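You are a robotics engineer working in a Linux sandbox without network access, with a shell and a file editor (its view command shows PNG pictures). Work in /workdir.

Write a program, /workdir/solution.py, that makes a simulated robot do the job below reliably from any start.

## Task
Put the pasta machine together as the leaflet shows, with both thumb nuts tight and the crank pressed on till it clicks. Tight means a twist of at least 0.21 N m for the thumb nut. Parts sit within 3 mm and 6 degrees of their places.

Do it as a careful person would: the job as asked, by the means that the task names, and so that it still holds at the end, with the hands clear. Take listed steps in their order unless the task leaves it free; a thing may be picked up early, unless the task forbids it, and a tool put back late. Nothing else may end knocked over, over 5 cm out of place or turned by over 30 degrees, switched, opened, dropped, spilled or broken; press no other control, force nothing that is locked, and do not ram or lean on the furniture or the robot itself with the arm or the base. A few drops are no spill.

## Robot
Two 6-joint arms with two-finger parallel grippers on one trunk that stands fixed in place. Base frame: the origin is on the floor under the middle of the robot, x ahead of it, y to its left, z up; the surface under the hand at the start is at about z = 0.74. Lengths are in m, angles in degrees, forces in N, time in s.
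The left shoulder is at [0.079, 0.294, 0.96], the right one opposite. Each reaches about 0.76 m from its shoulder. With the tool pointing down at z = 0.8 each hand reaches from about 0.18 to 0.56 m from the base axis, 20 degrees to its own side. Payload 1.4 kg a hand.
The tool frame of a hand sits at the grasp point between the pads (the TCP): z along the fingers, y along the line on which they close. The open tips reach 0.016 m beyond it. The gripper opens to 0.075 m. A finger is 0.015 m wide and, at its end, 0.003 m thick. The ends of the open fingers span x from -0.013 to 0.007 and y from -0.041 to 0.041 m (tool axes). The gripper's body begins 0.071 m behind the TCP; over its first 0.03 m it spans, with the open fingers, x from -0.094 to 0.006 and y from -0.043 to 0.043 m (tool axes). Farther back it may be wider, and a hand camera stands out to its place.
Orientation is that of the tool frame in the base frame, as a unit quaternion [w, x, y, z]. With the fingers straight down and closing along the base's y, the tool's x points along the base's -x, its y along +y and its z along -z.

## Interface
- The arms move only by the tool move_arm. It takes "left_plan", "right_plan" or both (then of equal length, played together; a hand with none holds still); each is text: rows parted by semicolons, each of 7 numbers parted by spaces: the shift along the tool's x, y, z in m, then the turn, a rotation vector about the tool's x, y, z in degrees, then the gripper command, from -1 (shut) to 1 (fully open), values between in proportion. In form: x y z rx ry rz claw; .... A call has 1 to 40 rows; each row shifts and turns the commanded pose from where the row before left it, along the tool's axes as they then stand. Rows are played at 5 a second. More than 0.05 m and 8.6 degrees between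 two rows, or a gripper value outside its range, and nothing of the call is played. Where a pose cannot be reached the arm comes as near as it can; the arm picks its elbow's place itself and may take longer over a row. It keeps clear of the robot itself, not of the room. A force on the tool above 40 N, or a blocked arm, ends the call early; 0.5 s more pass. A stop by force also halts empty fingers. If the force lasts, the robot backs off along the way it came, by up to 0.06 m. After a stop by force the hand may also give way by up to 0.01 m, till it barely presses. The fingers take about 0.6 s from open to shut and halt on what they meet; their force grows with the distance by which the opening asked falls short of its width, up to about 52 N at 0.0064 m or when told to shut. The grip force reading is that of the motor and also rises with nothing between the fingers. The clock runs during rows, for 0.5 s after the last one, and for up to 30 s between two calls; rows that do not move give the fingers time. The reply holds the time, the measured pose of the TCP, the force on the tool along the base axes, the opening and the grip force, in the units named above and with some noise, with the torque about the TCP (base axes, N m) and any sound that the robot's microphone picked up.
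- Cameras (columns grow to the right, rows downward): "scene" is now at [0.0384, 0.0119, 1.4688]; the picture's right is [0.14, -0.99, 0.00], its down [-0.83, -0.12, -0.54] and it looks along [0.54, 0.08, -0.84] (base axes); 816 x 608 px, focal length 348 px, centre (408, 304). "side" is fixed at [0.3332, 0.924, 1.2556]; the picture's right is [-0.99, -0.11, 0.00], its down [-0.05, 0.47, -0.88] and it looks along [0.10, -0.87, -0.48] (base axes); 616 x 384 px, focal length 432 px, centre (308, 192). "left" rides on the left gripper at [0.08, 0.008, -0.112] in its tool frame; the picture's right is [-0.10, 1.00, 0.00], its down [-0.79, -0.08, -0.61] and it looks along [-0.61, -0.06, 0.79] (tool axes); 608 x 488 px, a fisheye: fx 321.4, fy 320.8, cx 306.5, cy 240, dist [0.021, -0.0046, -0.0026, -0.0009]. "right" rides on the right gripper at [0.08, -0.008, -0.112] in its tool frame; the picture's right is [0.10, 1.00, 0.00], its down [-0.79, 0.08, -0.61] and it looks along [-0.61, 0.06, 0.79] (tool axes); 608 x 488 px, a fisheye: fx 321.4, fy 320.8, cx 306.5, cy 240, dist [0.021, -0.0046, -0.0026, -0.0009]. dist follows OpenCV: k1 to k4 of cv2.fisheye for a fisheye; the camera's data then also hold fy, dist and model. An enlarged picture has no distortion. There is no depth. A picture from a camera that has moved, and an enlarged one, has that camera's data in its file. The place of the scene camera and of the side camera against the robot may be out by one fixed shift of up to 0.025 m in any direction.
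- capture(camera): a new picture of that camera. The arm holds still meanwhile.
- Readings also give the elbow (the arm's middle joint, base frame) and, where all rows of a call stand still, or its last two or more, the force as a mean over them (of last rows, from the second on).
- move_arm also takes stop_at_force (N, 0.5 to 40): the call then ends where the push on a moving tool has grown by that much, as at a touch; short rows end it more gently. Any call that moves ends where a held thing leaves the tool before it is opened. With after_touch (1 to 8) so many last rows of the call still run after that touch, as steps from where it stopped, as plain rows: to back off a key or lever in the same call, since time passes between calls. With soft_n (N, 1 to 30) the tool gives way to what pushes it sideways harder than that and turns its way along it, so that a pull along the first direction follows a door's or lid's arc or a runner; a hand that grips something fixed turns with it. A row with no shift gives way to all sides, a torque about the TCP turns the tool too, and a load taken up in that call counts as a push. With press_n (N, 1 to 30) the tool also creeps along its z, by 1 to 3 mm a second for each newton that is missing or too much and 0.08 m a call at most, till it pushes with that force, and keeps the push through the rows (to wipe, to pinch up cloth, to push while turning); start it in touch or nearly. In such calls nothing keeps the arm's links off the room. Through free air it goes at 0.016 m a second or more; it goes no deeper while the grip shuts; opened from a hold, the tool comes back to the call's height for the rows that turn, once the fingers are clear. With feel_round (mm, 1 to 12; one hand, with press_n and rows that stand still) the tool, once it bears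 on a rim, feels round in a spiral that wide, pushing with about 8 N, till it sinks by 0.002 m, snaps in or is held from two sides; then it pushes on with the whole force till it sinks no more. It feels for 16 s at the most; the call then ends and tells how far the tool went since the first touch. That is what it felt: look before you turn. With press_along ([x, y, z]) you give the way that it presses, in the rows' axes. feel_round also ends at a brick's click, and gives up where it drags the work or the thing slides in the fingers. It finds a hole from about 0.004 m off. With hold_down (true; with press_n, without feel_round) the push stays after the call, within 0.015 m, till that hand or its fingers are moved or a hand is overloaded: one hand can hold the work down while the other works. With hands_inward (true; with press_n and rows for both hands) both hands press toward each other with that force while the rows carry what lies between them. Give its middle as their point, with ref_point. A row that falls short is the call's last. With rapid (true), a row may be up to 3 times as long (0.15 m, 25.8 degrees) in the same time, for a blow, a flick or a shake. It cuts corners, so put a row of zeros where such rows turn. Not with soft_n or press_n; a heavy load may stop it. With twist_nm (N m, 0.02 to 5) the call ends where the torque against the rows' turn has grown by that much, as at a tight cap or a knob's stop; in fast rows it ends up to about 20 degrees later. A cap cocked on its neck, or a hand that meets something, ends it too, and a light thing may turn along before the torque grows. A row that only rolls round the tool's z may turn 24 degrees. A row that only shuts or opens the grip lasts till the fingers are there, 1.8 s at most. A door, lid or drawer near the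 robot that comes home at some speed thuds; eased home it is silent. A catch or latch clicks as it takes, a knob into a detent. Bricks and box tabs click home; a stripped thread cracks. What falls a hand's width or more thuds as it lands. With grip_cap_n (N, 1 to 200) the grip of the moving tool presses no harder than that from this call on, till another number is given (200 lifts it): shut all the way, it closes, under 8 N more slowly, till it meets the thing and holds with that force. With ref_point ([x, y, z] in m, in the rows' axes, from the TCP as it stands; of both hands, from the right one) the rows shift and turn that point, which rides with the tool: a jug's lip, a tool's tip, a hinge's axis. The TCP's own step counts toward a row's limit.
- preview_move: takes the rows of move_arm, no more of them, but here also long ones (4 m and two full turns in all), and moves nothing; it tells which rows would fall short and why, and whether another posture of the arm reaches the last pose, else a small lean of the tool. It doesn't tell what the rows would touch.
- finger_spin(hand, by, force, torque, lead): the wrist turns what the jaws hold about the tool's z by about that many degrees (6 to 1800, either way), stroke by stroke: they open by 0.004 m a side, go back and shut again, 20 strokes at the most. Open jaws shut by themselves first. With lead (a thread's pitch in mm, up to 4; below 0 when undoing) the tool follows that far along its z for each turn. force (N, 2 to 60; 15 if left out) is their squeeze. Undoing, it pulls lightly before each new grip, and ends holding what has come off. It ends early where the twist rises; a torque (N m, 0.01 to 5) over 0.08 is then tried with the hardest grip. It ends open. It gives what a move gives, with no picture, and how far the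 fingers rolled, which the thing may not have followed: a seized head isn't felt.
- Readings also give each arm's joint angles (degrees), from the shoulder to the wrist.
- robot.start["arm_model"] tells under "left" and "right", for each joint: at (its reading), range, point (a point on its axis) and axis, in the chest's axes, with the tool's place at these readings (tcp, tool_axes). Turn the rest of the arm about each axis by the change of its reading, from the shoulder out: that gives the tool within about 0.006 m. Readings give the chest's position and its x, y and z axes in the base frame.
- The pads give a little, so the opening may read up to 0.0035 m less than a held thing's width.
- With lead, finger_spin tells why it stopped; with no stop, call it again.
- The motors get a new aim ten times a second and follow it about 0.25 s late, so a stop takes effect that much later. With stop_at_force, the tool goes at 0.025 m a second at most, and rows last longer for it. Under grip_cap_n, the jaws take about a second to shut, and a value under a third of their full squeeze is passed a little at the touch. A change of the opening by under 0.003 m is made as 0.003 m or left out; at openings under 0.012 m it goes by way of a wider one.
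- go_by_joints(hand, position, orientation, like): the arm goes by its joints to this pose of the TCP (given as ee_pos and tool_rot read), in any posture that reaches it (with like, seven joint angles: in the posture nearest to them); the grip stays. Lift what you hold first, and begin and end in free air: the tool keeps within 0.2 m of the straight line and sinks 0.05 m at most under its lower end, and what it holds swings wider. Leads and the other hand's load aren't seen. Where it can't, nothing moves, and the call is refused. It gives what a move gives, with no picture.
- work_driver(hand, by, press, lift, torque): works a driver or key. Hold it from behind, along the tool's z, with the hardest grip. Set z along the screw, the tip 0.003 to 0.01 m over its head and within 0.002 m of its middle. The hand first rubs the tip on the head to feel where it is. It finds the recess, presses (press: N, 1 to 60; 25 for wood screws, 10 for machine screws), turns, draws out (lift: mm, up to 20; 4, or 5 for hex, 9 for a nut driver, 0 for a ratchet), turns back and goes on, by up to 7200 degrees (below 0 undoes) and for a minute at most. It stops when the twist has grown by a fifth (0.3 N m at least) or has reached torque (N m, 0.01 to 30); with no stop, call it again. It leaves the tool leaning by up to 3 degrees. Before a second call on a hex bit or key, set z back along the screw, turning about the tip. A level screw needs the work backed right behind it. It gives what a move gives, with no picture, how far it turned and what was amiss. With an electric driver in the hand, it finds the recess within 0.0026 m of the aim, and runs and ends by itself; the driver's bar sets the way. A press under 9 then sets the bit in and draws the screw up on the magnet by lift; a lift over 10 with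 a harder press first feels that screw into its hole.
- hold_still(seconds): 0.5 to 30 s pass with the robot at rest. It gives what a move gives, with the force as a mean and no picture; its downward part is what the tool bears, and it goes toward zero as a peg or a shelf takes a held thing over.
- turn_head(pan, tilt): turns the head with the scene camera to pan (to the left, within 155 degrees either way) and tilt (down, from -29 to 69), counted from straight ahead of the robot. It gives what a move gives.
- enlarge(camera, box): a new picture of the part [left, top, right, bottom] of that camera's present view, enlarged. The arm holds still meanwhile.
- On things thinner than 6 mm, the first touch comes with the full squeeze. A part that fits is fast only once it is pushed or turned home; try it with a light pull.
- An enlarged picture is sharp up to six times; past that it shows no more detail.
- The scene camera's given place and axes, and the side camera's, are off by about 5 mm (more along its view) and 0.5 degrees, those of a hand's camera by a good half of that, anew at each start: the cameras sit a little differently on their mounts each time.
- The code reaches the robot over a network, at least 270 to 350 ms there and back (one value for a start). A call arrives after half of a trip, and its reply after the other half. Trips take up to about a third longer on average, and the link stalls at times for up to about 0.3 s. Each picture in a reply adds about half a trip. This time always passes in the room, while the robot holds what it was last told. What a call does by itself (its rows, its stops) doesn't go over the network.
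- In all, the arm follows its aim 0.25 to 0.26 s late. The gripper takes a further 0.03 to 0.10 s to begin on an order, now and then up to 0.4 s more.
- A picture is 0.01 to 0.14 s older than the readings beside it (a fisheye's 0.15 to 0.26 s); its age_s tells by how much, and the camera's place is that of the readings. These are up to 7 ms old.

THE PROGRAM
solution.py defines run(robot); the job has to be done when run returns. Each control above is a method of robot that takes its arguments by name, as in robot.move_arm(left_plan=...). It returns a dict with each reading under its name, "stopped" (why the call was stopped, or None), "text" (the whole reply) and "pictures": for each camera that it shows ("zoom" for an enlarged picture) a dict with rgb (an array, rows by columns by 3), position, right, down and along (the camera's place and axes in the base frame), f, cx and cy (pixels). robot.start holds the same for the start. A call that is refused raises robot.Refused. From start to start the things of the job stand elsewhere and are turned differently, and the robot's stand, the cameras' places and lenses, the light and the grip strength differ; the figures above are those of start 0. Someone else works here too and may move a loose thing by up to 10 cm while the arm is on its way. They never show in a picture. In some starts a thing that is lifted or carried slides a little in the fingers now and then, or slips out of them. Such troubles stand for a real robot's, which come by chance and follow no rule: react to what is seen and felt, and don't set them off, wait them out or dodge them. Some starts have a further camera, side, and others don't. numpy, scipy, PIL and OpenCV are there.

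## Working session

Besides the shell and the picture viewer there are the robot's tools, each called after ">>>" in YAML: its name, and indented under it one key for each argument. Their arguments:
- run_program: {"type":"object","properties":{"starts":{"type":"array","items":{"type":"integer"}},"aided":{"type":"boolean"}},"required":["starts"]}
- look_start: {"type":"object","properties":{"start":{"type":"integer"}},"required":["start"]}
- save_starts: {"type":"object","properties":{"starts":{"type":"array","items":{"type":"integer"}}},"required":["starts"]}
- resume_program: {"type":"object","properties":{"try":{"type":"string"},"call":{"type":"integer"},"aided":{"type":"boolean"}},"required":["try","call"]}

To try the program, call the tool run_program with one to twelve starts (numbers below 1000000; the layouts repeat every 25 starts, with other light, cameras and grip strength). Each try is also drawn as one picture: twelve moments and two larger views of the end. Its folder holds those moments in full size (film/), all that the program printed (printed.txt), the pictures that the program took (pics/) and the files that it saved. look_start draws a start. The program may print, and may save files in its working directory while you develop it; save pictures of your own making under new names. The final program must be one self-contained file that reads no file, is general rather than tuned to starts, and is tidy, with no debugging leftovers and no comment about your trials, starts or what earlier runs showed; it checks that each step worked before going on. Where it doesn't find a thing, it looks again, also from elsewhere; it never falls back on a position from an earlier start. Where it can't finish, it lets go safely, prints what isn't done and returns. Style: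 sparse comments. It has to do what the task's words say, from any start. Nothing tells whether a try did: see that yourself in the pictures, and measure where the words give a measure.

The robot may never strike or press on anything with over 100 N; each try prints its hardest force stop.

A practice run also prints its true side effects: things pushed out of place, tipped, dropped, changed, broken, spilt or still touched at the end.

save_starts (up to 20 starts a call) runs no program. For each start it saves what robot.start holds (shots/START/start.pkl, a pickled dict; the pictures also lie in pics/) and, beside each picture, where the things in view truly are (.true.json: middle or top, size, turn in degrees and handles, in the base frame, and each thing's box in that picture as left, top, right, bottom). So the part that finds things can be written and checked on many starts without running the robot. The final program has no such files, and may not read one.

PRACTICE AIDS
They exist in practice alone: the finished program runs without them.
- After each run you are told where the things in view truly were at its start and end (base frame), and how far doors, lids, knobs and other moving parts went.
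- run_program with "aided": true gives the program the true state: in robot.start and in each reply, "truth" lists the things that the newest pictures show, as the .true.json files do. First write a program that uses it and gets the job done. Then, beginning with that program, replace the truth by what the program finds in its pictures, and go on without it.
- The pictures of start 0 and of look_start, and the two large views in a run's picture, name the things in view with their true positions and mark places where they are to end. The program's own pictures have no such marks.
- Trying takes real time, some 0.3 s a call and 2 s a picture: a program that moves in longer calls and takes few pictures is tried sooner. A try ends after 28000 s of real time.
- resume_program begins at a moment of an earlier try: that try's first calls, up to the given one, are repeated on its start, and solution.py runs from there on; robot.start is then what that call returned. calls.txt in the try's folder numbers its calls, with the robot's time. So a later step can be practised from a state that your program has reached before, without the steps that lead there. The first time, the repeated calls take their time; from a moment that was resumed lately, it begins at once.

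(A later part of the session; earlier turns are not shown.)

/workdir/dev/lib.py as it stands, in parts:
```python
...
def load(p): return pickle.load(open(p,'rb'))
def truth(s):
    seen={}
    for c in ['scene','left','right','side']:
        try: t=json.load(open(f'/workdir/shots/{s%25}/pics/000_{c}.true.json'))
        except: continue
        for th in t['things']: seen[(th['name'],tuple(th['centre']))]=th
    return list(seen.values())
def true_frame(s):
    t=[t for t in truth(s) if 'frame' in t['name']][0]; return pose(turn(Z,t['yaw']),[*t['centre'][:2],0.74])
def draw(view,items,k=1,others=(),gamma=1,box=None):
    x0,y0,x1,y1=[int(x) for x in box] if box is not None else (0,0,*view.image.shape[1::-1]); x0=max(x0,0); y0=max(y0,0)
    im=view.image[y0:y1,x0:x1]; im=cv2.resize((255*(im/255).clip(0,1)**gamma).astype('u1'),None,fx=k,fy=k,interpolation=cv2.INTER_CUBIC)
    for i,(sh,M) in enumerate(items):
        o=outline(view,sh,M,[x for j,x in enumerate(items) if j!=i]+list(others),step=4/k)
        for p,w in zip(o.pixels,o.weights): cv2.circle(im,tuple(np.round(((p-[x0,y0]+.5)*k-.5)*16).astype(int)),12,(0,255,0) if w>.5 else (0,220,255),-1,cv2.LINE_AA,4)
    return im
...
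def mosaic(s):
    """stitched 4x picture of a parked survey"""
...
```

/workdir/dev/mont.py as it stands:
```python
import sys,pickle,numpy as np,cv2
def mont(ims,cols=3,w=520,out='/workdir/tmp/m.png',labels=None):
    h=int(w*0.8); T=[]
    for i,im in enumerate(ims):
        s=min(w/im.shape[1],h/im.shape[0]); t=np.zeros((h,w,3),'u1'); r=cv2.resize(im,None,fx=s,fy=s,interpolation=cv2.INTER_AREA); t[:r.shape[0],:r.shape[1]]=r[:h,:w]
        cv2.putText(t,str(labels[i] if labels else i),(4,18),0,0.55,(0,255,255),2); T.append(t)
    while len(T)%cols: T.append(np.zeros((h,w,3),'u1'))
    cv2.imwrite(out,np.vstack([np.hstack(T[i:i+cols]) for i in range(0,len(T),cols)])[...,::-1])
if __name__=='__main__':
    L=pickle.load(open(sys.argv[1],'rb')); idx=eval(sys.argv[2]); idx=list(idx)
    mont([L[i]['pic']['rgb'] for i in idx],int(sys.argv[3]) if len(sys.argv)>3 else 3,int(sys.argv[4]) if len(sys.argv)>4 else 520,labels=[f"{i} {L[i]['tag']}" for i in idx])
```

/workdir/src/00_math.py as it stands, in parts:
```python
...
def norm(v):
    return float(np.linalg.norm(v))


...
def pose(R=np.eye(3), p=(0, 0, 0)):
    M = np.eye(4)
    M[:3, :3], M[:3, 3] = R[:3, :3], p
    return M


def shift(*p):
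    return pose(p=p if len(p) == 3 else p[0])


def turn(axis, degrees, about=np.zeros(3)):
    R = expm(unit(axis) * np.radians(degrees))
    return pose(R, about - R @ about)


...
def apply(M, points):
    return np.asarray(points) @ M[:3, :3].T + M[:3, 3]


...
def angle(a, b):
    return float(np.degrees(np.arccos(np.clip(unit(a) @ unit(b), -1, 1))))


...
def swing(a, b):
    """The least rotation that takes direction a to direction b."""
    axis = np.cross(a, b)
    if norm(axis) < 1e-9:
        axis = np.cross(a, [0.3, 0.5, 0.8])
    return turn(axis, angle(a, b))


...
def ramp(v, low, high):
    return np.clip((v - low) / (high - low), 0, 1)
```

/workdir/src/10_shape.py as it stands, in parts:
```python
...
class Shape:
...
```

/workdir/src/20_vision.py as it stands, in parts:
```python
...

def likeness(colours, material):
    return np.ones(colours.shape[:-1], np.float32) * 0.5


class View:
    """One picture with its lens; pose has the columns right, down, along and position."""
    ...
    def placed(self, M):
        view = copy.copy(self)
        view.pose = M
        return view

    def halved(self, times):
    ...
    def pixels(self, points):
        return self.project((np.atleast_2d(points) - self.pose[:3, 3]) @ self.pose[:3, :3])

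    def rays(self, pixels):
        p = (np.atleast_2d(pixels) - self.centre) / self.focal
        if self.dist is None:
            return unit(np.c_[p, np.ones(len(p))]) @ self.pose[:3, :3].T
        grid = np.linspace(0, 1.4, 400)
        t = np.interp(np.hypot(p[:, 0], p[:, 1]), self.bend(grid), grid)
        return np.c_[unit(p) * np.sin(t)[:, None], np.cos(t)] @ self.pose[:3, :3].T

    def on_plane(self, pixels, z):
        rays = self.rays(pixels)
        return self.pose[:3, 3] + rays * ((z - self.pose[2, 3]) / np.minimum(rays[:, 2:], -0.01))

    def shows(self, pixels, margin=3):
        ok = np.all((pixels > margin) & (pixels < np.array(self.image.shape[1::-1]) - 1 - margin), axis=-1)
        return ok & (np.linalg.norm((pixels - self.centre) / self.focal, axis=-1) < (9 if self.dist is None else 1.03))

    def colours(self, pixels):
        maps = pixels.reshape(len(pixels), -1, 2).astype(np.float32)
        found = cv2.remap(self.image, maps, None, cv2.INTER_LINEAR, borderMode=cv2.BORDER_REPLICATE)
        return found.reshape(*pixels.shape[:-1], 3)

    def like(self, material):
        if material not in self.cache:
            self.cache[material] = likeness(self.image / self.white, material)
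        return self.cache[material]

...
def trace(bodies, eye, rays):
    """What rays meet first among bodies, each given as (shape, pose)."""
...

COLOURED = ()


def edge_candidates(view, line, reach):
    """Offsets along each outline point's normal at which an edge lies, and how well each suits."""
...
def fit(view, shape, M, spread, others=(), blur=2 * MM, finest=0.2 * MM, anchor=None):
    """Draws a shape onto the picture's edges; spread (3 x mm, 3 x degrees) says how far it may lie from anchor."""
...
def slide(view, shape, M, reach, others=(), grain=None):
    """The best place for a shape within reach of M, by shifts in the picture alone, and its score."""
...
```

View /workdir/tmp/m.png

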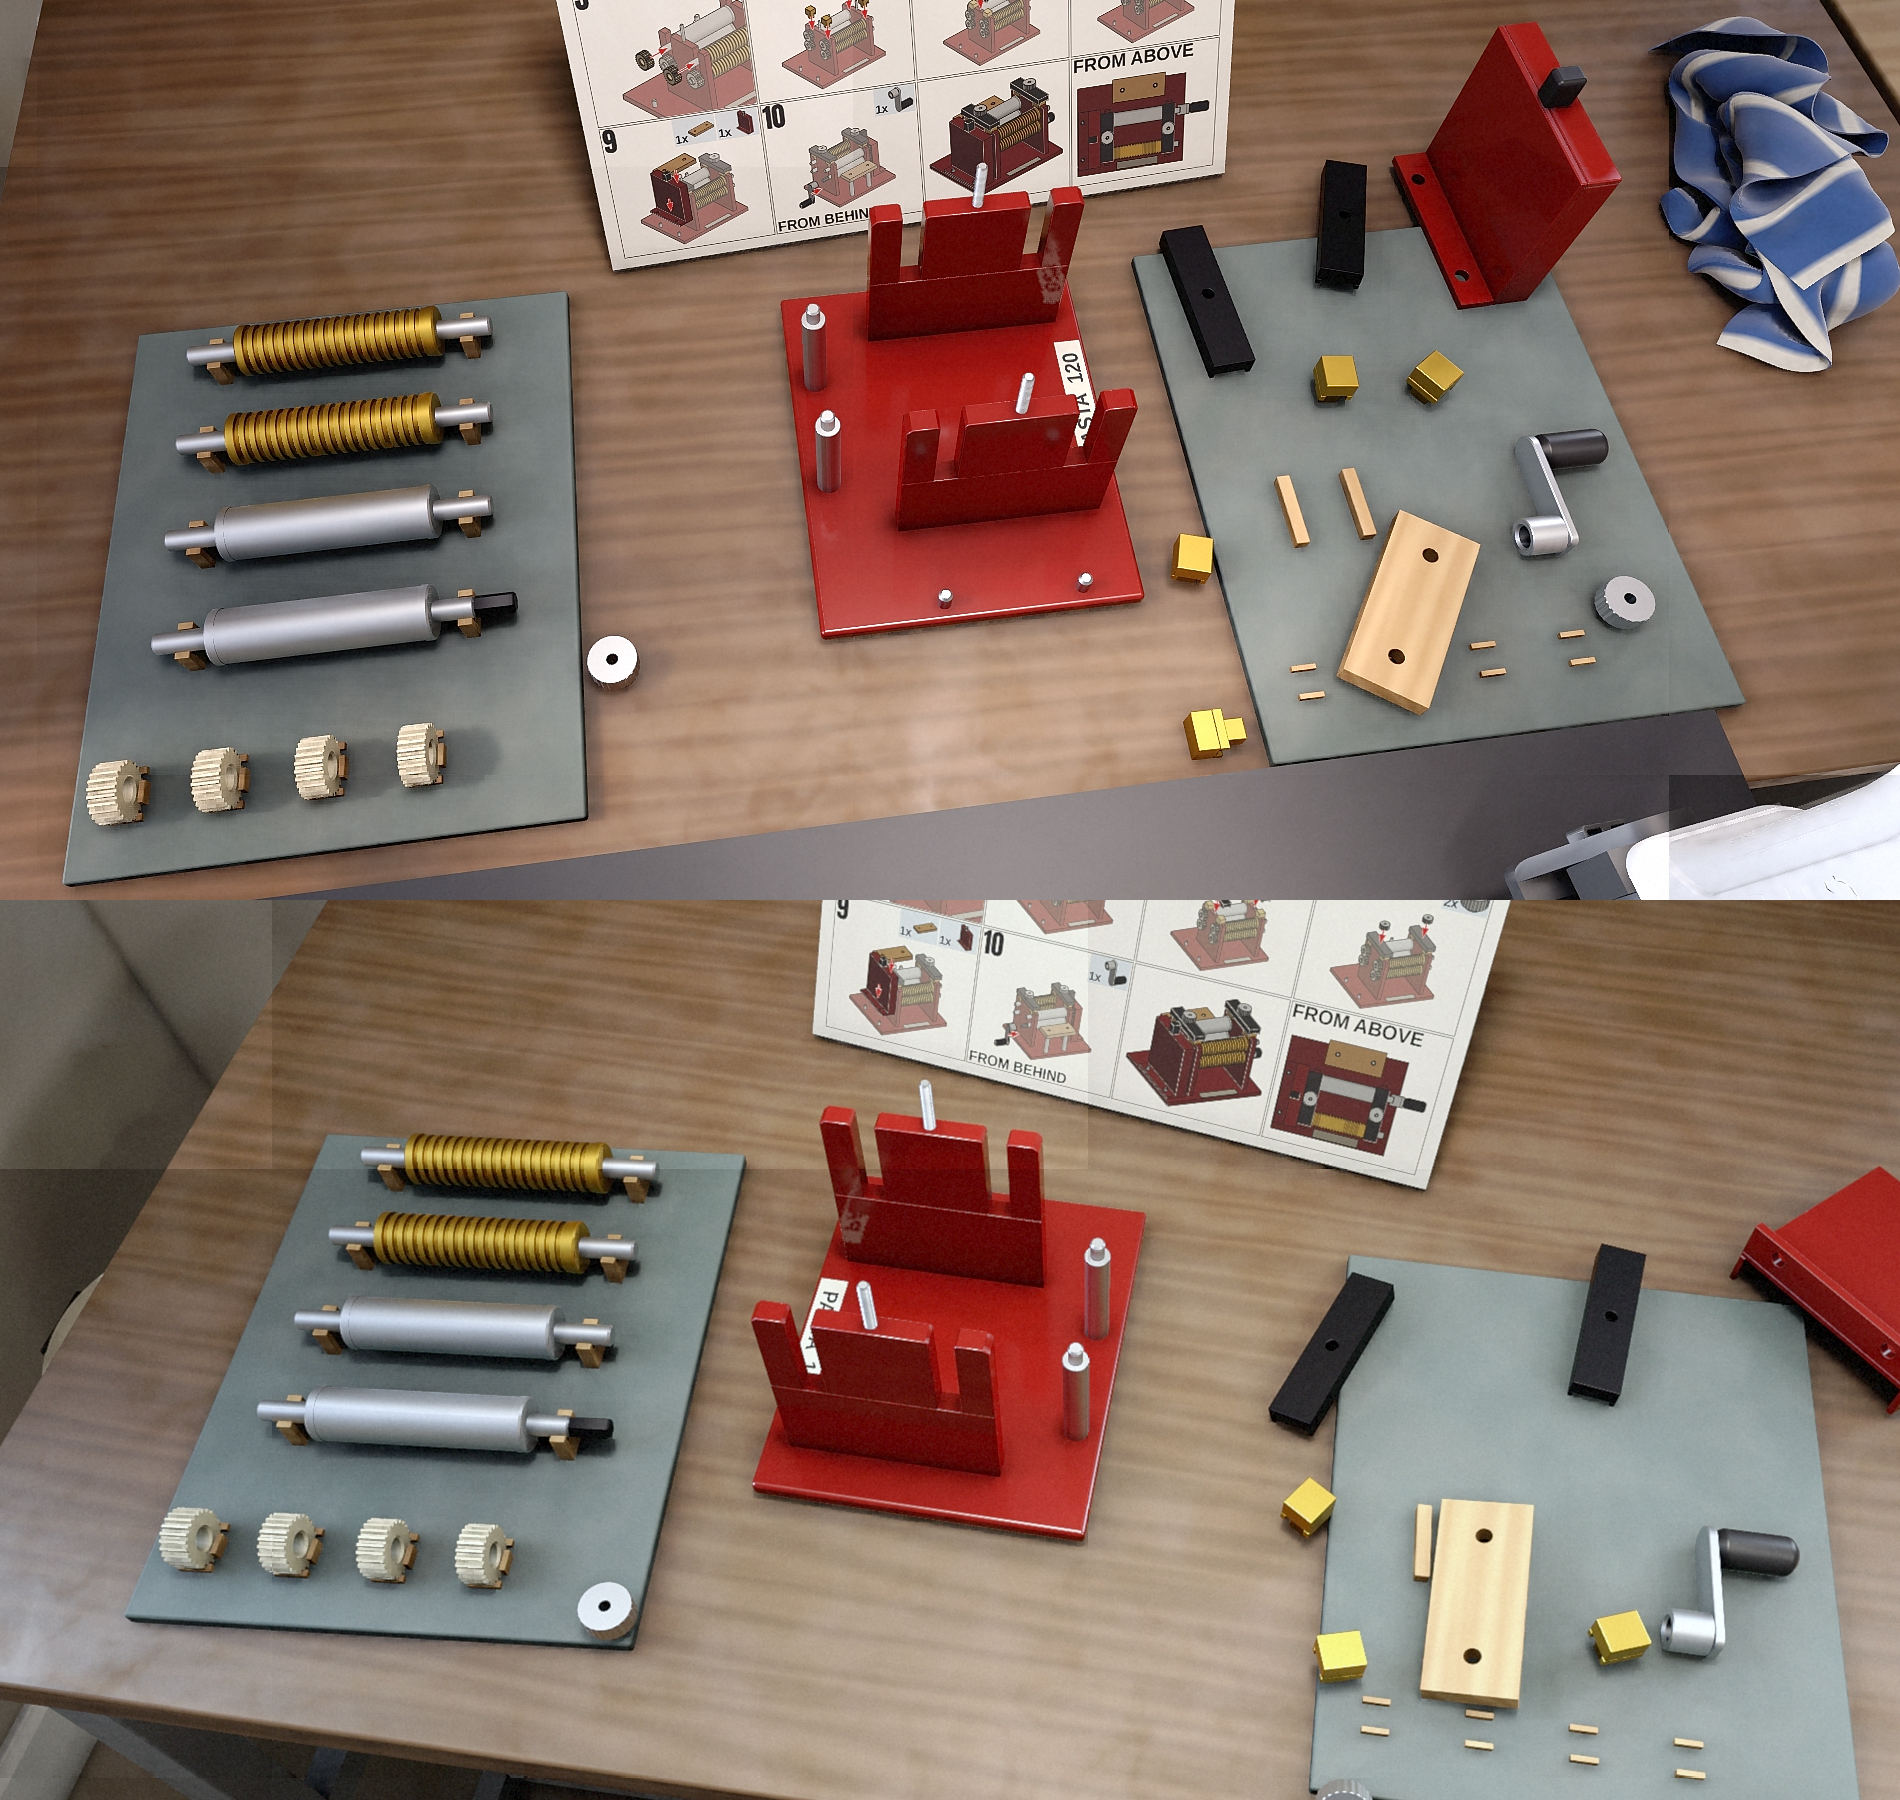

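```bash
cd /workdir; cat > dev/bench.py <<'E'
from models import *
cams=load('data/cams.pkl')
def topdown(v,M,xr,yr,g):
    xs=np.arange(xr[1],xr[0],-g); ys=np.arange(yr[1],yr[0],-g); Yg,Xg=np.meshgrid(ys,xs)
    px=v.pixels(apply(M,np.c_[Xg.ravel(),Yg.ravel(),0*Xg.ravel()])).reshape(*Xg.shape,2); return v.colours(px)
if __name__=='__main__':
    ims=[]
    for s in (14,18,4,13,20,7):
        v=View(mosaic(s)[1]).placed(cams[s]); T=truth(s); g=[t for t in T if t['name']=='drive roller'][0]
        B=pose(turn(Z,g['yaw']),[*g['centre'][:2],MAT_Z]); print(s,g['centre'],g['yaw'])
        im=topdown(v,B,(-.2,.5),(-1.05,.25),.0015); im=(255*(im/255).clip(0,1)**.75).astype('u1').copy()
        for x in np.arange(-.2,.5,.1): cv2.line(im,(0,int((.5-x)/.0015)),(2000,int((.5-x)/.0015)),(0,255,255),1)
        for y in np.arange(-1,.25,.1): cv2.line(im,(int((.25-y)/.0015),0),(int((.25-y)/.0015),2000),(0,255,255),1)
        ims.append(im)
    cv2.imwrite('tmp/m.png',np.vstack([np.hstack(ims[i:i+2]) for i in(0,2,4)])[...,::-1])
E
python3 dev/bench.py
```

```text
14 [0.325, 0.237, 0.769] 0.0
18 [0.421, 0.433, 0.769] 5.0
4 [0.055, 0.59, 0.769] 45.0
13 [0.327, 0.349, 0.769] 3.0
20 [0.381, 0.384, 0.769] 4.0
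7 [0.407, 0.239, 0.769] 2.0
```

View /workdir/tmp/m.png

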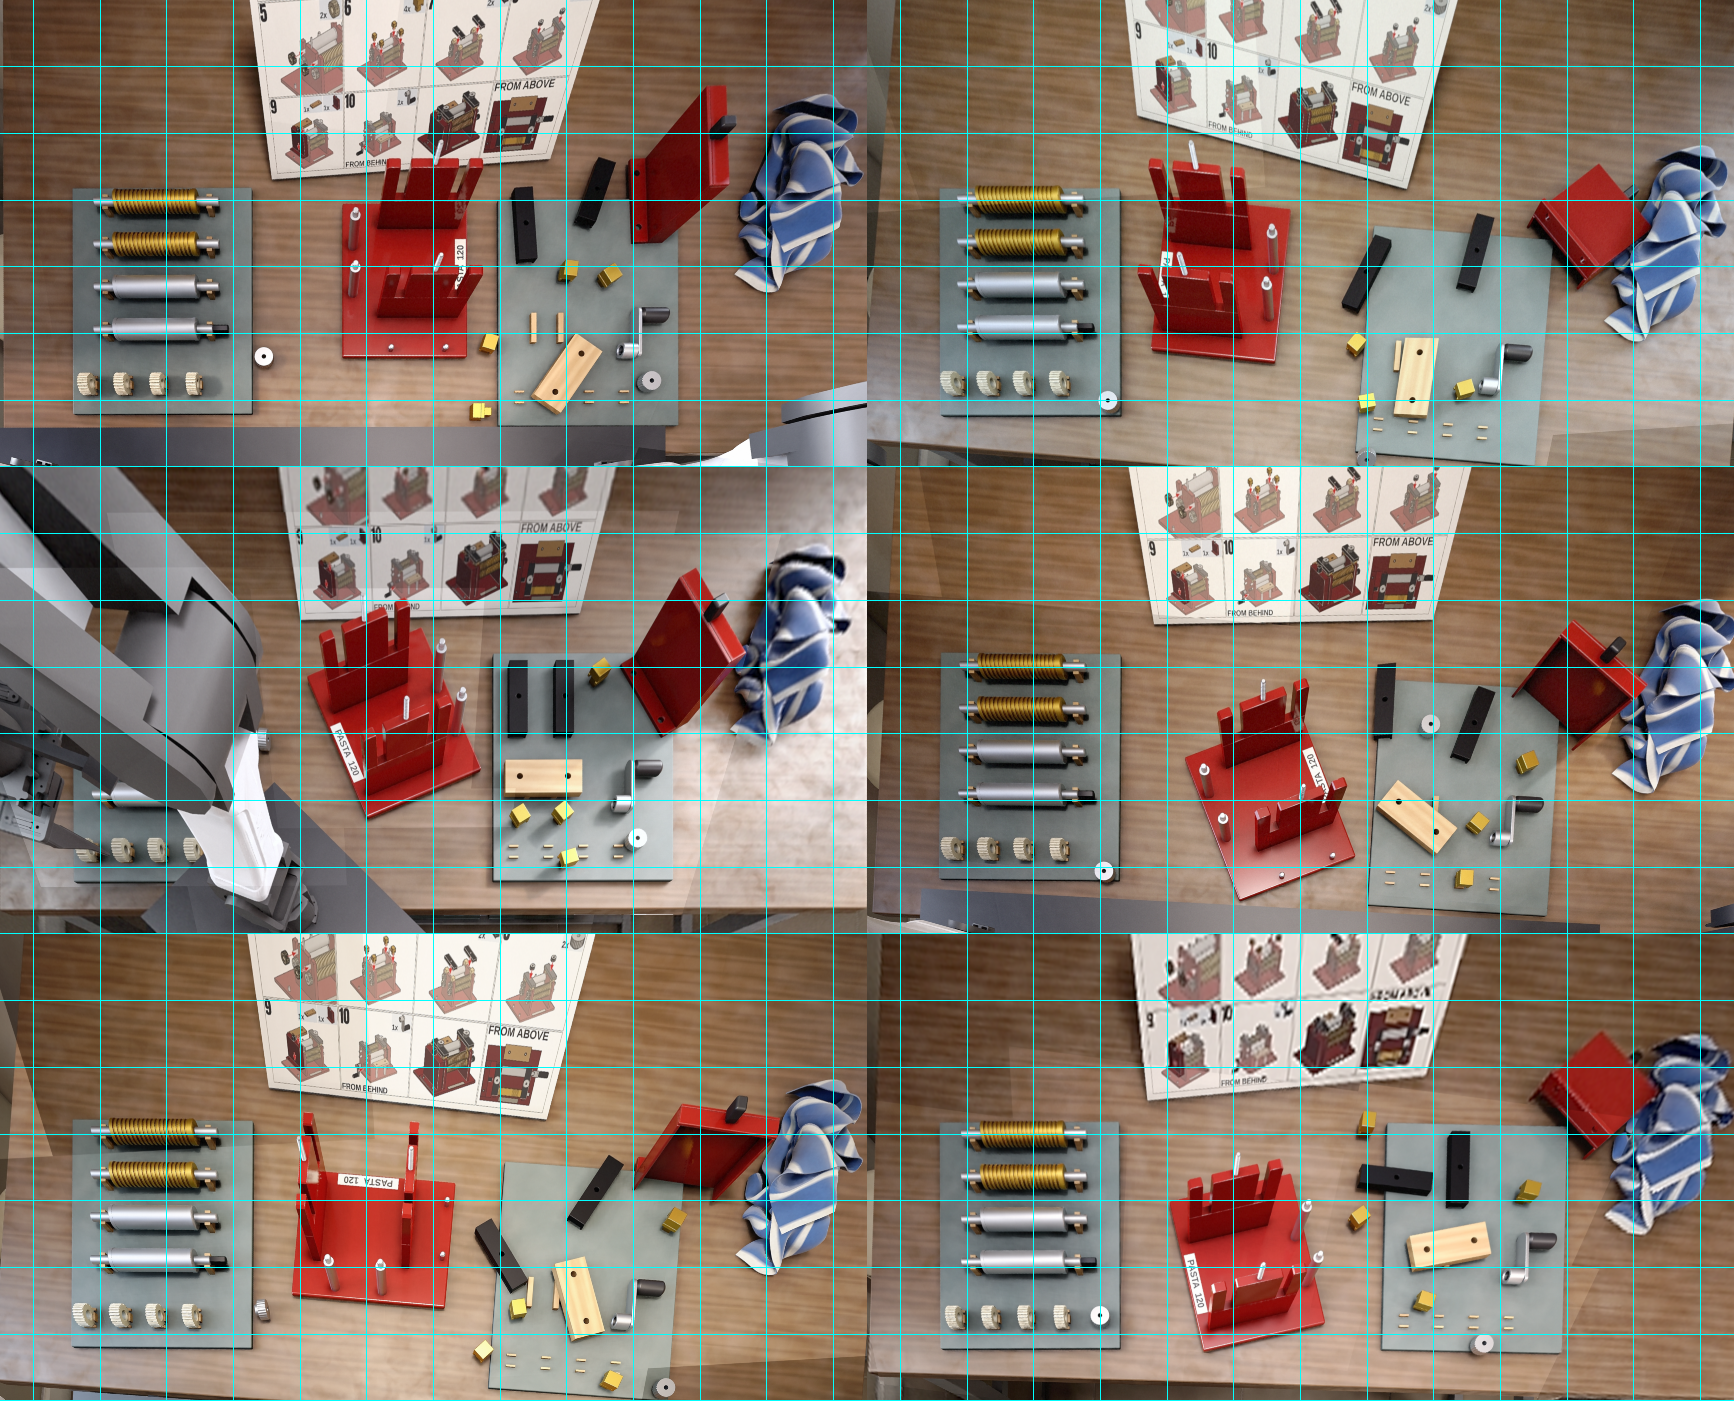

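```bash
cd /workdir
python3 - <<'E'
import re
s=open('/workdir/src/20_vision.py').read()
s=s.replace('''def likeness(colours, material):
    return np.ones(colours.shape[:-1], np.float32) * 0.5
''','''COLOURED = (RED, BRASS, BLACK)


def likeness(colours, material):
    """How well colours, taken relative to that of the mats, suit a material."""
    c = np.log(colours + 0.05)
    red, blue, light = c[..., 0] - c[..., 1], c[..., 2] - c[..., 1], np.maximum(c[..., 0], c[..., 1])
    if material == RED:
        return ramp(red + 0.5 * np.minimum(blue, 0), 0.4, 0.75)
    if material == BRASS:
        return ramp(-blue - red, 0.2, 0.5)
    if material == BLACK:
        return ramp(-light, 0.4, 0.9) * ramp(-red, -0.7, -0.4)
    if material == WOOD:
        return ramp(light, 0.25, 0.55) * ramp(-blue, 0.1, 0.2) * ramp(blue + red, -0.6, -0.3) * ramp(-red, -0.7, -0.5)
    if material == CREAM:
        return ramp(light, -0.3, 0.2) * ramp(-blue, 0, 0.1) * ramp(blue - red, -0.7, -0.45)
    return ramp(-np.abs(red - 0.05) - np.abs(blue - 0.05), -0.45, -0.25)
''').replace('''COLOURED = ()


''','')
open('/workdir/src/20_vision.py','w').write(s)
E
cat > /tmp/a.py <<'E'
import sys; sys.path.insert(0,'/workdir/dev')
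from bench import *
ims=[]
for s in (10,12,24,4,13,19):
    p,m=mosaic(s); v=View(p).placed(cams[s]); F=true_frame(s)
    im=topdown(v,shift(*F[:2,3],MAT_Z),(-.55,.55),(-.75,.75),.005); c=np.log(im+8)
    f=c[...,0]-c[...,1]; g=c[...,2]-c[...,1]
    ims.append(np.hstack([im.astype('u1')]+[cv2.applyColorMap((128+x*300).clip(0,255).astype('u1'),cv2.COLORMAP_JET)[...,::-1] for x in(f,g)]))
cv2.imwrite('tmp/m.png',np.vstack([np.hstack(ims[i:i+2]) for i in(0,2,4)])[...,::-1])
E
python3 /tmp/a.py
```

```text
(no output)
```

View /workdir/tmp/m.png

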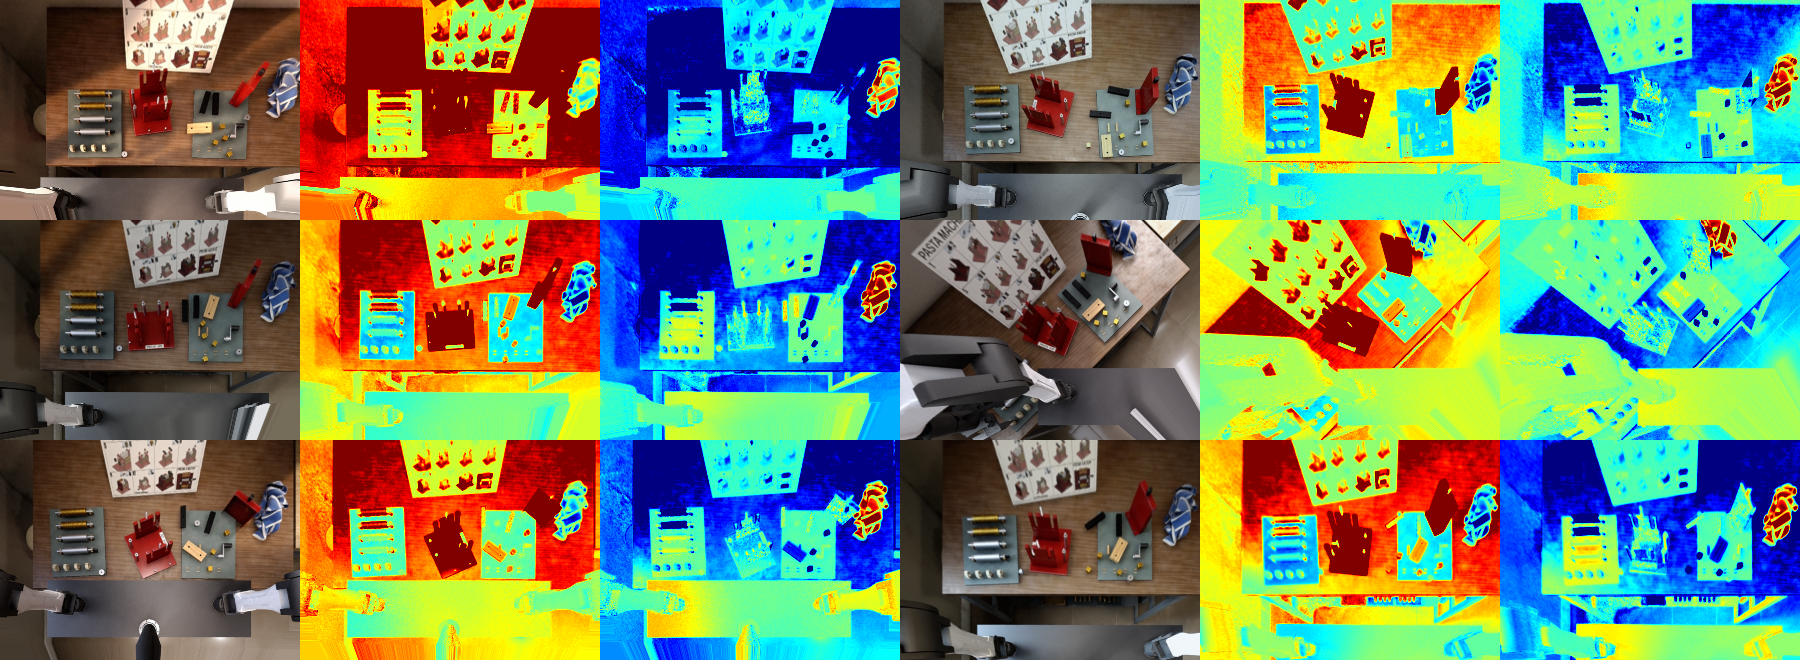

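```bash
cd /workdir; python3 - <<'E'
import pickle
L=pickle.load(open('runs/005_start0/log.pkl','rb'))
print([(i,l['tag']) for i,l in enumerate(L)])
E
ls runs
```

```text
[(0, 'full'), (1, 'gear'), (2, 'roll'), (3, 'roll'), (4, 'full'), (5, 'gear'), (6, 'full'), (7, 'roll'), (8, 'roll'), (9, 'full'), (10, 'roll'), (11, 'roll'), (12, 'full'), (13, 'frame'), (14, 'frame'), (15, 'full'), (16, 'frame'), (17, 'full'), (18, 'block'), (19, 'block'), (20, 'nut'), (21, 'full'), (22, 'block'), (23, 'full'), (24, 'crank'), (25, 'full'), (26, 'crank'), (27, 'full'), (28, 'keeper'), (29, 'guard'), (30, 'full'), (31, 'frame'), (32, 'frame'), (33, 'full'), (34, 'frame'), (35, 'full'), (36, 'frame'), (37, 'gear'), (38, 'roll'), (39, 'guard')]
003_start0
004_start0
005_start0
006_start0
007_start0
007_start1
007_start10
007_start11
007_start2
007_start3
007_start4
007_start5
007_start6
007_start7
007_start8
007_start9
008_start23
008_start31
008_start6
009_start3
010_start0
011_start23
011_start6
012_start6
013_start12
013_start13
013_start14
013_start15
013_start16
013_start17
013_start18
013_start19
013_start20
013_start21
013_start22
013_start24
```

```bash
cd /workdir; python3 dev/mont.py runs/005_start0/log.pkl "[20,24,26,29,39,28]" 3 600
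```

```text
(no output)
```

View /workdir/tmp/m.png

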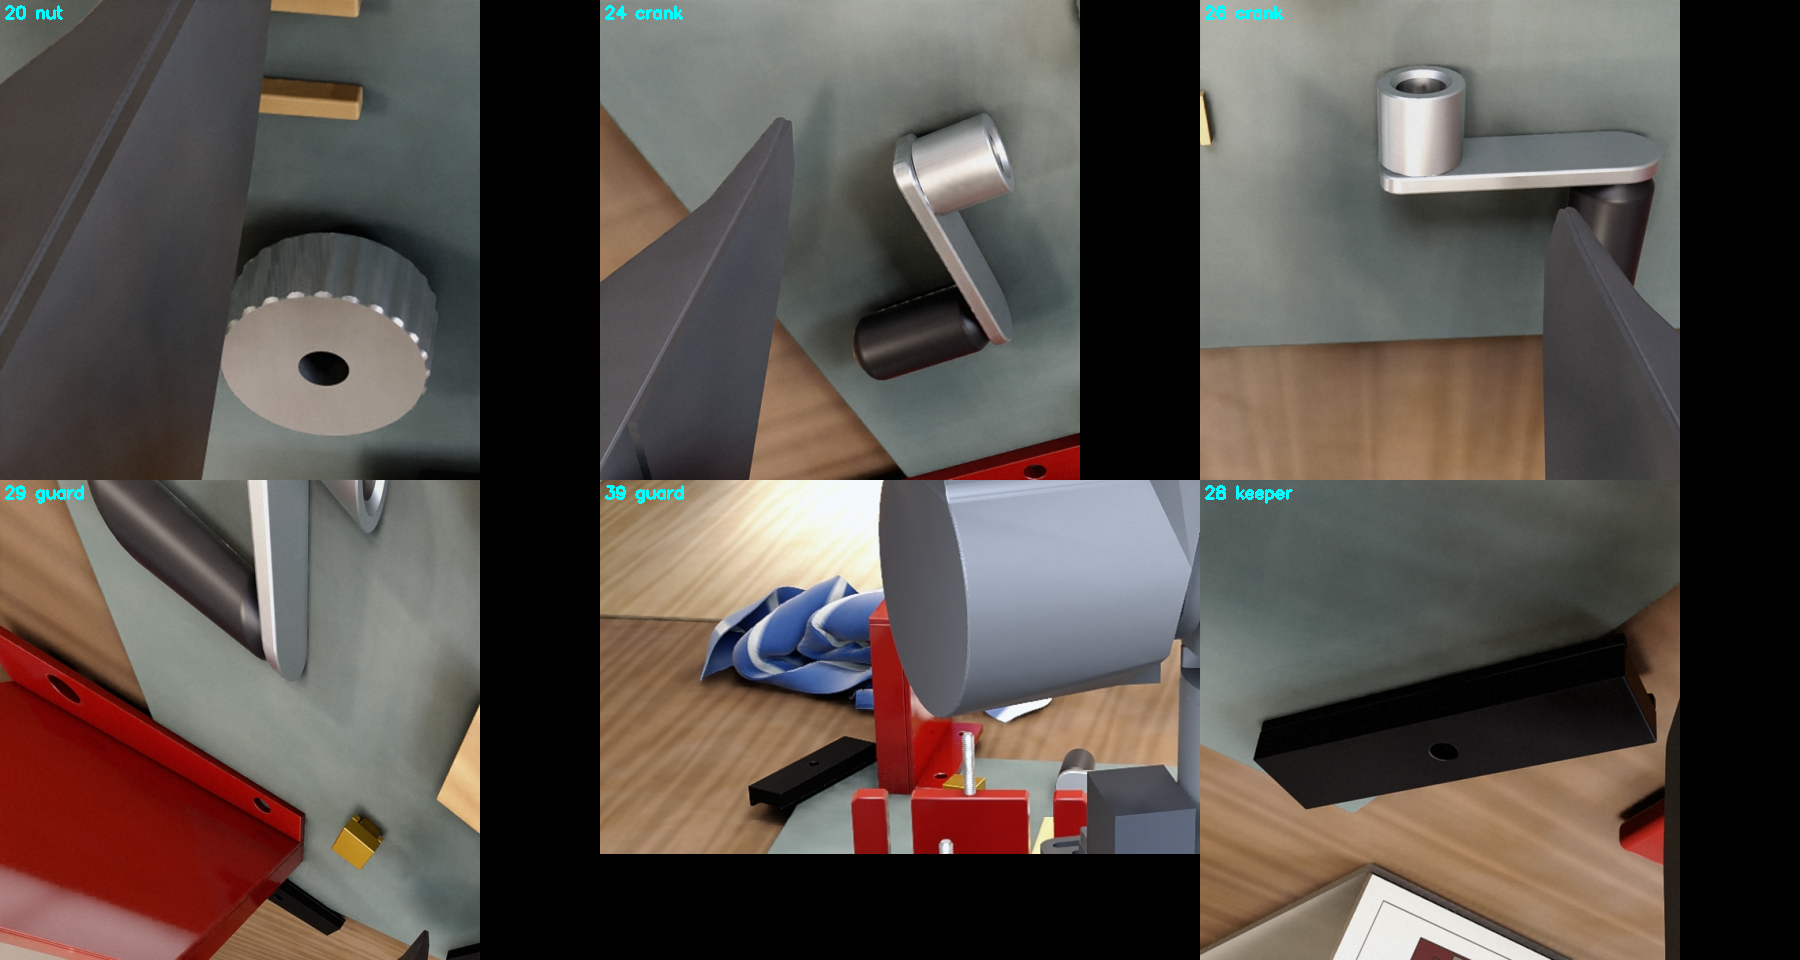

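```bash
cd /workdir; cat > src/15_parts.py <<'E'
# ---------------------------------------------------------------- the machine's parts (mm)

SIDES = (-1, 1)
PLATES, MID_Y, SLOTS = (-51.2, 81.2), -18.5, (-54.5, 17.5)
PLATE_TOP, STUD_TOP, LOW_AXLE, HIGH_AXLE = 132.5, 166, 79.3, 109.7


def frame_shape():
    solids = [Box((-115, 115), (-93.5, 93.5), (0, 12), RED, 2), Box((-30.3, 60.3), (-90.7, -74.5), (12, 12.2), WHITE, 0)]
    for x in PLATES:
        xs = (x - 6, x + 6)
        solids += [Box(xs, MID_Y + np.array([-60, 60]), (11, 73.3), RED, 0.6),
                   Rod(2, (x, MID_Y), (PLATE_TOP, STUD_TOP), 3, STEEL)]
        solids += [Box(xs, MID_Y + np.array(ys), (72.3, PLATE_TOP), RED)
                   for ys in ((-60, -42.4), (-29.6, 29.6), (42.4, 60))]
    for s in SIDES:
        post, dowel = (15 + 35 * s, 78), (-104.6, MID_Y + 40 * s)
        solids += [Rod(2, post, (12, 82), 7, STEEL), Rod(2, post, (82, 92), 3.8, STEEL),
                   Rod(2, dowel, (12, 23.3), 4, STEEL, (True, False)), Rod(2, dowel, (23.3, 24.8), (4, 2.5), STEEL)]
    return Shape(solids)


def roller_shape(material, end=90.6, *extra):
    return Shape([Rod(0, (0, 0), (-59, 59), 15.2, material), Rod(0, (0, 0), (-90.6, end), 6, STEEL), *extra])


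def bore(k, centre, span, radius):
    return Rod(k, centre, (span[0] - 0.05, span[1] + 0.05), radius, HOLE)


SHAPES = {
    "frame": frame_shape(),
    "grooved roller": roller_shape(BRASS),
    "smooth roller": roller_shape(STEEL),
    "drive roller": roller_shape(STEEL, 81.6, Rod(0, (0, 0), (81.6, 103.5), 5.7, BLACK)),
    "gear": Shape([Rod(0, (0, 0), (-7, 7), 15.7, CREAM), bore(0, (0, 0), (-7, 7), 7.4)], 0.4),
    "block": Shape([Box((-9.5, 9.5), (-11, 11), (0, 12), BRASS, 0.5),
                    Box((-5.75, 5.75), (-5.9, 5.9), (-16.5, 0), BRASS, 0.5),
                    *(Box((6.6 * s, 9.6 * s), (-11, 11), (-4.8, 0), BRASS, 0.5) for s in SIDES)]),
    "keeper": Shape([Box((-13.5, 13.5), (-52.8, 52.8), (0, 10), BLACK), bore(2, (0, 0), (0, 10), 3.66),
                     *(Box((10.3 * s, 13.5 * s), (-52.8, 52.8), (-4, 0), BLACK, 0.5) for s in SIDES)]),
    "nut": Shape([Rod(2, (0, 0), (4, 16), 13, STEEL), Rod(2, (0, 0), (0, 4), 7, STEEL, (True, False)),
                  bore(2, (0, 0), (0, 16), 3.2)], 0.25),
    "feed table": Shape([Box((-56.1, 56.1), (-24.1, 24.1), (0, 12), WOOD),
                         *(bore(2, (35 * s, 0), (0, 12), 4.4) for s in SIDES)]),
    "guard": Shape([Box((0, 3), (-60, 60), (0, 118), RED), Box((0, 24), (-60, 60), (115, 118), RED),
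                    Box((-20, 0), (-60, 60), (0, 5), RED), Box((2, 20), (-7, 7), (118, 138), BLACK, 2),
                    *(Box((0, 24), (57 * s, 60 * s), (0, 118), RED) for s in SIDES),
                    *(bore(2, (-10, 40 * s), (0, 5), 4.6) for s in SIDES)]),
    "crank": Shape([Rod(0, (0, 0), (0, 22), 10.5, STEEL), bore(0, (0, 0), (0, 2), 6.5),
                    Box((22, 27), (-9, 9), (-63, 8), STEEL, 1),
                    Rod(0, (0, -55), (27, 63), 10, BLACK, (True, False)),
                    Rod(0, (0, -55), (63, 66), (10, 7), BLACK, (False, True))]),
    "mat": Shape([Box((-170, 170), (-135, 135), (0, 9), MAT, 1)], 1),
    "leaflet": Shape([Box((0, 3), (-210, 210), (0, 297), WHITE)], 2),
}


class Kind:
    """A sort of part: its colour, the ways it can lie, and the turns that leave it looking the same."""

    def __init__(self, name, colour, rests, axis=Z, order=1, flips=None):
        self.name, self.shape, self.colour, self.rests = name, SHAPES[name], colour, rests
        self.axis, self.round = axis, order > 2
        self.turns = [turn(axis, 360 * i / order) for i in range(order)]
        if flips is not None:
            self.turns += [turn(flips, 180) @ S for S in self.turns]
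        self.turns = np.array(self.turns)

    def attitudes(self, step):
        """The distinct ways to lie on a table, turned about the vertical by steps."""
        for rest in self.rests:
            up = rest[2, :3]
            alike = sum(angle(S[:3, :3] @ up, up) < 1 for S in self.turns)
            for yaw in np.arange(0, 360 / alike, step):
                yield turn(Z, yaw) @ rest

    def nearest(self, M, like):
        """Of the poses that look the same as M, the one nearest to a given one."""
        options = M @ self.turns
        M = options[np.argmax((options[:, :3, :3] * like[:3, :3]).sum((1, 2)))]
        if self.round:
            M = pose(swing(like[:3, :3] @ self.axis, M[:3, :3] @ self.axis) @ like, M[:3, 3])
        return M


UPRIGHT = np.eye(4)
KINDS = {kind.name: kind for kind in (
    Kind("frame", RED, [UPRIGHT]),
    Kind("mat", MAT, [UPRIGHT], Z, 2),
    Kind("leaflet", WHITE, [turn(Y, 15)]),
    Kind("guard", RED, [UPRIGHT, turn(Y, 90), turn(Y, -100)]),
    Kind("grooved roller", BRASS, [UPRIGHT], X, 24, Z),
    Kind("feed table", WOOD, [UPRIGHT], Z, 2),
    Kind("drive roller", STEEL, [UPRIGHT], X, 24),
    Kind("smooth roller", STEEL, [UPRIGHT], X, 24, Z),
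    Kind("keeper", BLACK, [UPRIGHT], Z, 2),
    Kind("crank", STEEL, [turn(X, 90), turn(X, -90)]),
    Kind("block", BRASS, [UPRIGHT, turn(Y, 90), turn(X, 90), turn(X, 180)], Z, 2),
    Kind("gear", CREAM, [UPRIGHT, turn(Y, 90)], X, 24, Z),
    Kind("nut", STEEL, [UPRIGHT, turn(X, 90)], Z, 24),
)}
E
cat > src/25_search.py <<'E'
# ---------------------------------------------------------------- searching a picture

def covered(view, bodies, margin=0):
    mask = np.zeros(view.image.shape[:2], np.uint8)
    for shape, M in bodies:
        for solid in shape.solids:
            corners = view.pixels(apply(M, list(itertools.product(*zip(solid.lo - margin, solid.hi + margin)))))
            if np.abs(corners).max() < 2e4:
                cv2.fillConvexPoly(mask, cv2.convexHull(np.round(corners).astype(np.int32)), 1)
    return mask


def seeds(view, kind, region, known, count):
    """The pixels within a region of the table that look most like a part of this kind."""
    size = kind.shape.size
    ring = view.pixels(np.c_[region, np.full(len(region), MAT_Z)])
    scale = view.scale(view.on_plane(np.array(view.image.shape[1::-1]) / 2, MAT_Z)[0])
    level = max(0, int(round(np.log2(size * scale / 45))))
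    small, width = view.halved(level), size * scale / 2 ** level
    free = cv2.fillPoly(np.zeros(small.image.shape[:2], np.uint8), [np.int32(ring.clip(-2e4, 2e4) / 2 ** level)], 1)
    free = np.float32(free > covered(small, known, MM))
    field = cv2.GaussianBlur(small.like(kind.colour) * free, (0, 0), width / 8)
    if kind.colour in (STEEL, CREAM):
        ridges = np.array([cv2.GaussianBlur(layer * free, (0, 0), width / 5) for layer in small.ridges()])
        field *= np.sqrt(ridges[:4] * ridges[4:]).mean(0) if size < 0.1 else ridges.max(0)
    for _ in range(count):
        _, value, _, peak = cv2.minMaxLoc(field)
        if value <= 0.003:
            return
        cv2.circle(field, peak, int(0.3 * width), 0, -1)
        yield np.array(peak) * 2.0 ** level


def lying(kind, R, xy, floor):
    """The pose of a part that lies turned by R with its middle over xy."""
    skin = apply(R, kind.shape.skin() - kind.shape.middle)
    return shift(*xy, floor - skin[:, 2].min()) @ R @ shift(-kind.shape.middle)


def lying_at(view, kind, R, pixel, floor):
    height = apply(lying(kind, R, (0, 0), 0), kind.shape.middle)[2]
    xy = view.on_plane(pixel, MAT_Z + height)[0, :2]
    return lying(kind, R, view.on_plane(pixel, floor(xy) + height)[0, :2], floor(xy))


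def agreement(view, shape, M, others):
    """How well the colours inside a shape's outline suit its materials."""
    points = apply(M, shape.skin(shape.size / 16))
    pixels = view.pixels(points + 0.1 * (apply(M, shape.middle) - points))
    pixels = pixels[view.shows(pixels)]
    _, _, material, owner = trace([(shape, M), *others], view.pose[:3, 3], view.rays(pixels))
    mine = (owner == 0) & (material != HOLE)
    if mine.sum() < 5:
        return 0.0
    colours, material = view.colours(pixels[mine]) / view.white, material[mine]
    return float(np.mean([likeness(colours[material == m], m).mean() for m in set(material)]))


def identify(view, kind, pixel, floor, others, tilt=8):
    """The pose that best explains the picture round a pixel, with its merit."""
    shape, trials = kind.shape, []
    near = [(s, M) for s, M in others if norm(view.pixels(apply(M, s.middle))[0] - pixel)
            < 0.6 * (s.size + shape.size) * view.scale(apply(M, s.middle))]
    for R in kind.attitudes(12):
        M, score = slide(view, shape, lying_at(view, kind, R, pixel, floor), 0.3 * shape.size, near)
        trials.append((score, R, M))
    trials.sort(key=lambda trial: -trial[0])
    trials = trials[:3] + [next(t for t in trials if angle(t[1][2, :3], rest[2, :3]) < 1) for rest in kind.rests]
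    best = (0.0, None)
    for _, R, M in {trial[0]: trial for trial in trials}.values():
        M = lying_at(view, kind, R, view.pixels(apply(M, shape.middle))[0], floor)
        found = fit(view, shape, M, (30, 30, 3, tilt, tilt, 15), near, blur=shape.size / 35, finest=shape.size / 300)
        merit = found.support * (0.4 + 0.6 * agreement(view, shape, found.pose, near))
        if merit > best[0]:
            best = (merit, found.pose)
    return best


def search(view, kind, count, region, floor, known, tilt=8):
    """Up to count poses for parts of a kind, the best first, each with its merit."""
    found = [identify(view, kind, pixel, floor, known, tilt) for pixel in seeds(view, kind, region, known, 2 * count + 4)]
    kept, reach = [], np.sort(kind.shape.hi - kind.shape.lo)[1]
    for merit, M in sorted((f for f in found if f[0] > 0), key=lambda f: -f[0]):
        if all(norm(apply(M, kind.shape.middle) - apply(other, kind.shape.middle)) > 0.7 * reach for _, other in kept):
            kept.append((merit, M))
    return kept


def mat_colour(view, region):
    """The mats are the least red stretch of the table."""
    grid = np.stack(np.meshgrid(*np.linspace(region.min(0), region.max(0), 80).T, [MAT_Z]), -1).reshape(-1, 3)
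    pixels = view.pixels(grid)
    colours = view.colours(pixels[view.shows(pixels)]) + 3
    colours = colours[colours[:, 1] > 0.6 * np.median(colours[:, 1])]
    order = np.argsort(colours[:, 0] * np.maximum(1, colours[:, 2] / colours[:, 1]) ** 3 / colours[:, 1])
    return np.median(colours[order[:len(order) // 12]], 0) - 3
E
python3 - <<'E'
s=open('/workdir/src/20_vision.py').read()
s=s.replace('''    return ramp(-np.abs(red - 0.05)''','''    if material == MAT:
        return ramp(-red, -0.16, -0.06) * ramp(-np.abs(blue), -0.25, -0.12) * ramp(-np.abs(light), -0.8, -0.4)
    if material == WHITE:
        return ramp(light, 0.15, 0.45) * ramp(-np.abs(red - 0.1) - np.abs(blue), -0.45, -0.25)
    return ramp(-np.abs(red - 0.05)''')
open('/workdir/src/20_vision.py','w').write(s)
E
cat > dev/t_bench.py <<'E'
from lib import *
ims=[]
def ring(c,r): return c+r*np.c_[np.cos(np.arange(24)*np.pi/12),np.sin(np.arange(24)*np.pi/12)]
for s in eval(sys.argv[1]):
    p,m=mosaic(s); v=View(p); t=time.time(); c=v.on_plane(v.centre,MAT_Z)[0,:2]; reg=ring(c,.6)
    v.white=np.float32(mat_colour(v,ring(c,.45))); known=[]; out=[]
    for k,n in(('frame',1),('mat',2),('leaflet',1)):
        r=search(v,KINDS[k],n,reg if k!='leaflet' else ring(c,1.2),lambda xy:TABLE_Z,known,2); out.append(np.round([x[0] for x in r[:n+1]],2)); known+=[(SHAPES[k],M) for _,M in r[:n]]
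    print(s,v.white.round(),*out,round(time.time()-t,1),np.round(gap(known[0][1],true_frame(s)),3)); ims.append(draw(v,known,1))
mont(ims,3,620)
E
python3 dev/t_bench.py "[0,4,10,12,13,24]"
```

```text
0 [ 99. 106. 100.] [0.48 0.06] [0.51 0.41 0.35] [0.64 0.35] 3.3 [0.013 0.63 ]
4 [85. 91. 91.] [0.44 0.07] [0.33 0.24 0.21] [0.71 0.29] 3.7 [0.011 0.378]
10 [254. 253. 230.] [0.4  0.05] [0.4  0.35 0.26] [] 3.4 [0.012 0.485]
12 [104. 122. 122.] [0.49 0.06] [0.5  0.46 0.36] [0.63 0.51] 3.7 [0.005 0.909]
13 [104. 109. 104.] [0.47 0.05] [0.53 0.46 0.24] [0.72 0.63] 3.5 [0.014 0.932]
24 [76. 87. 86.] [0.54 0.05] [0.6  0.38 0.28] [0.67 0.43] 3.3 [0.007 0.657]
```

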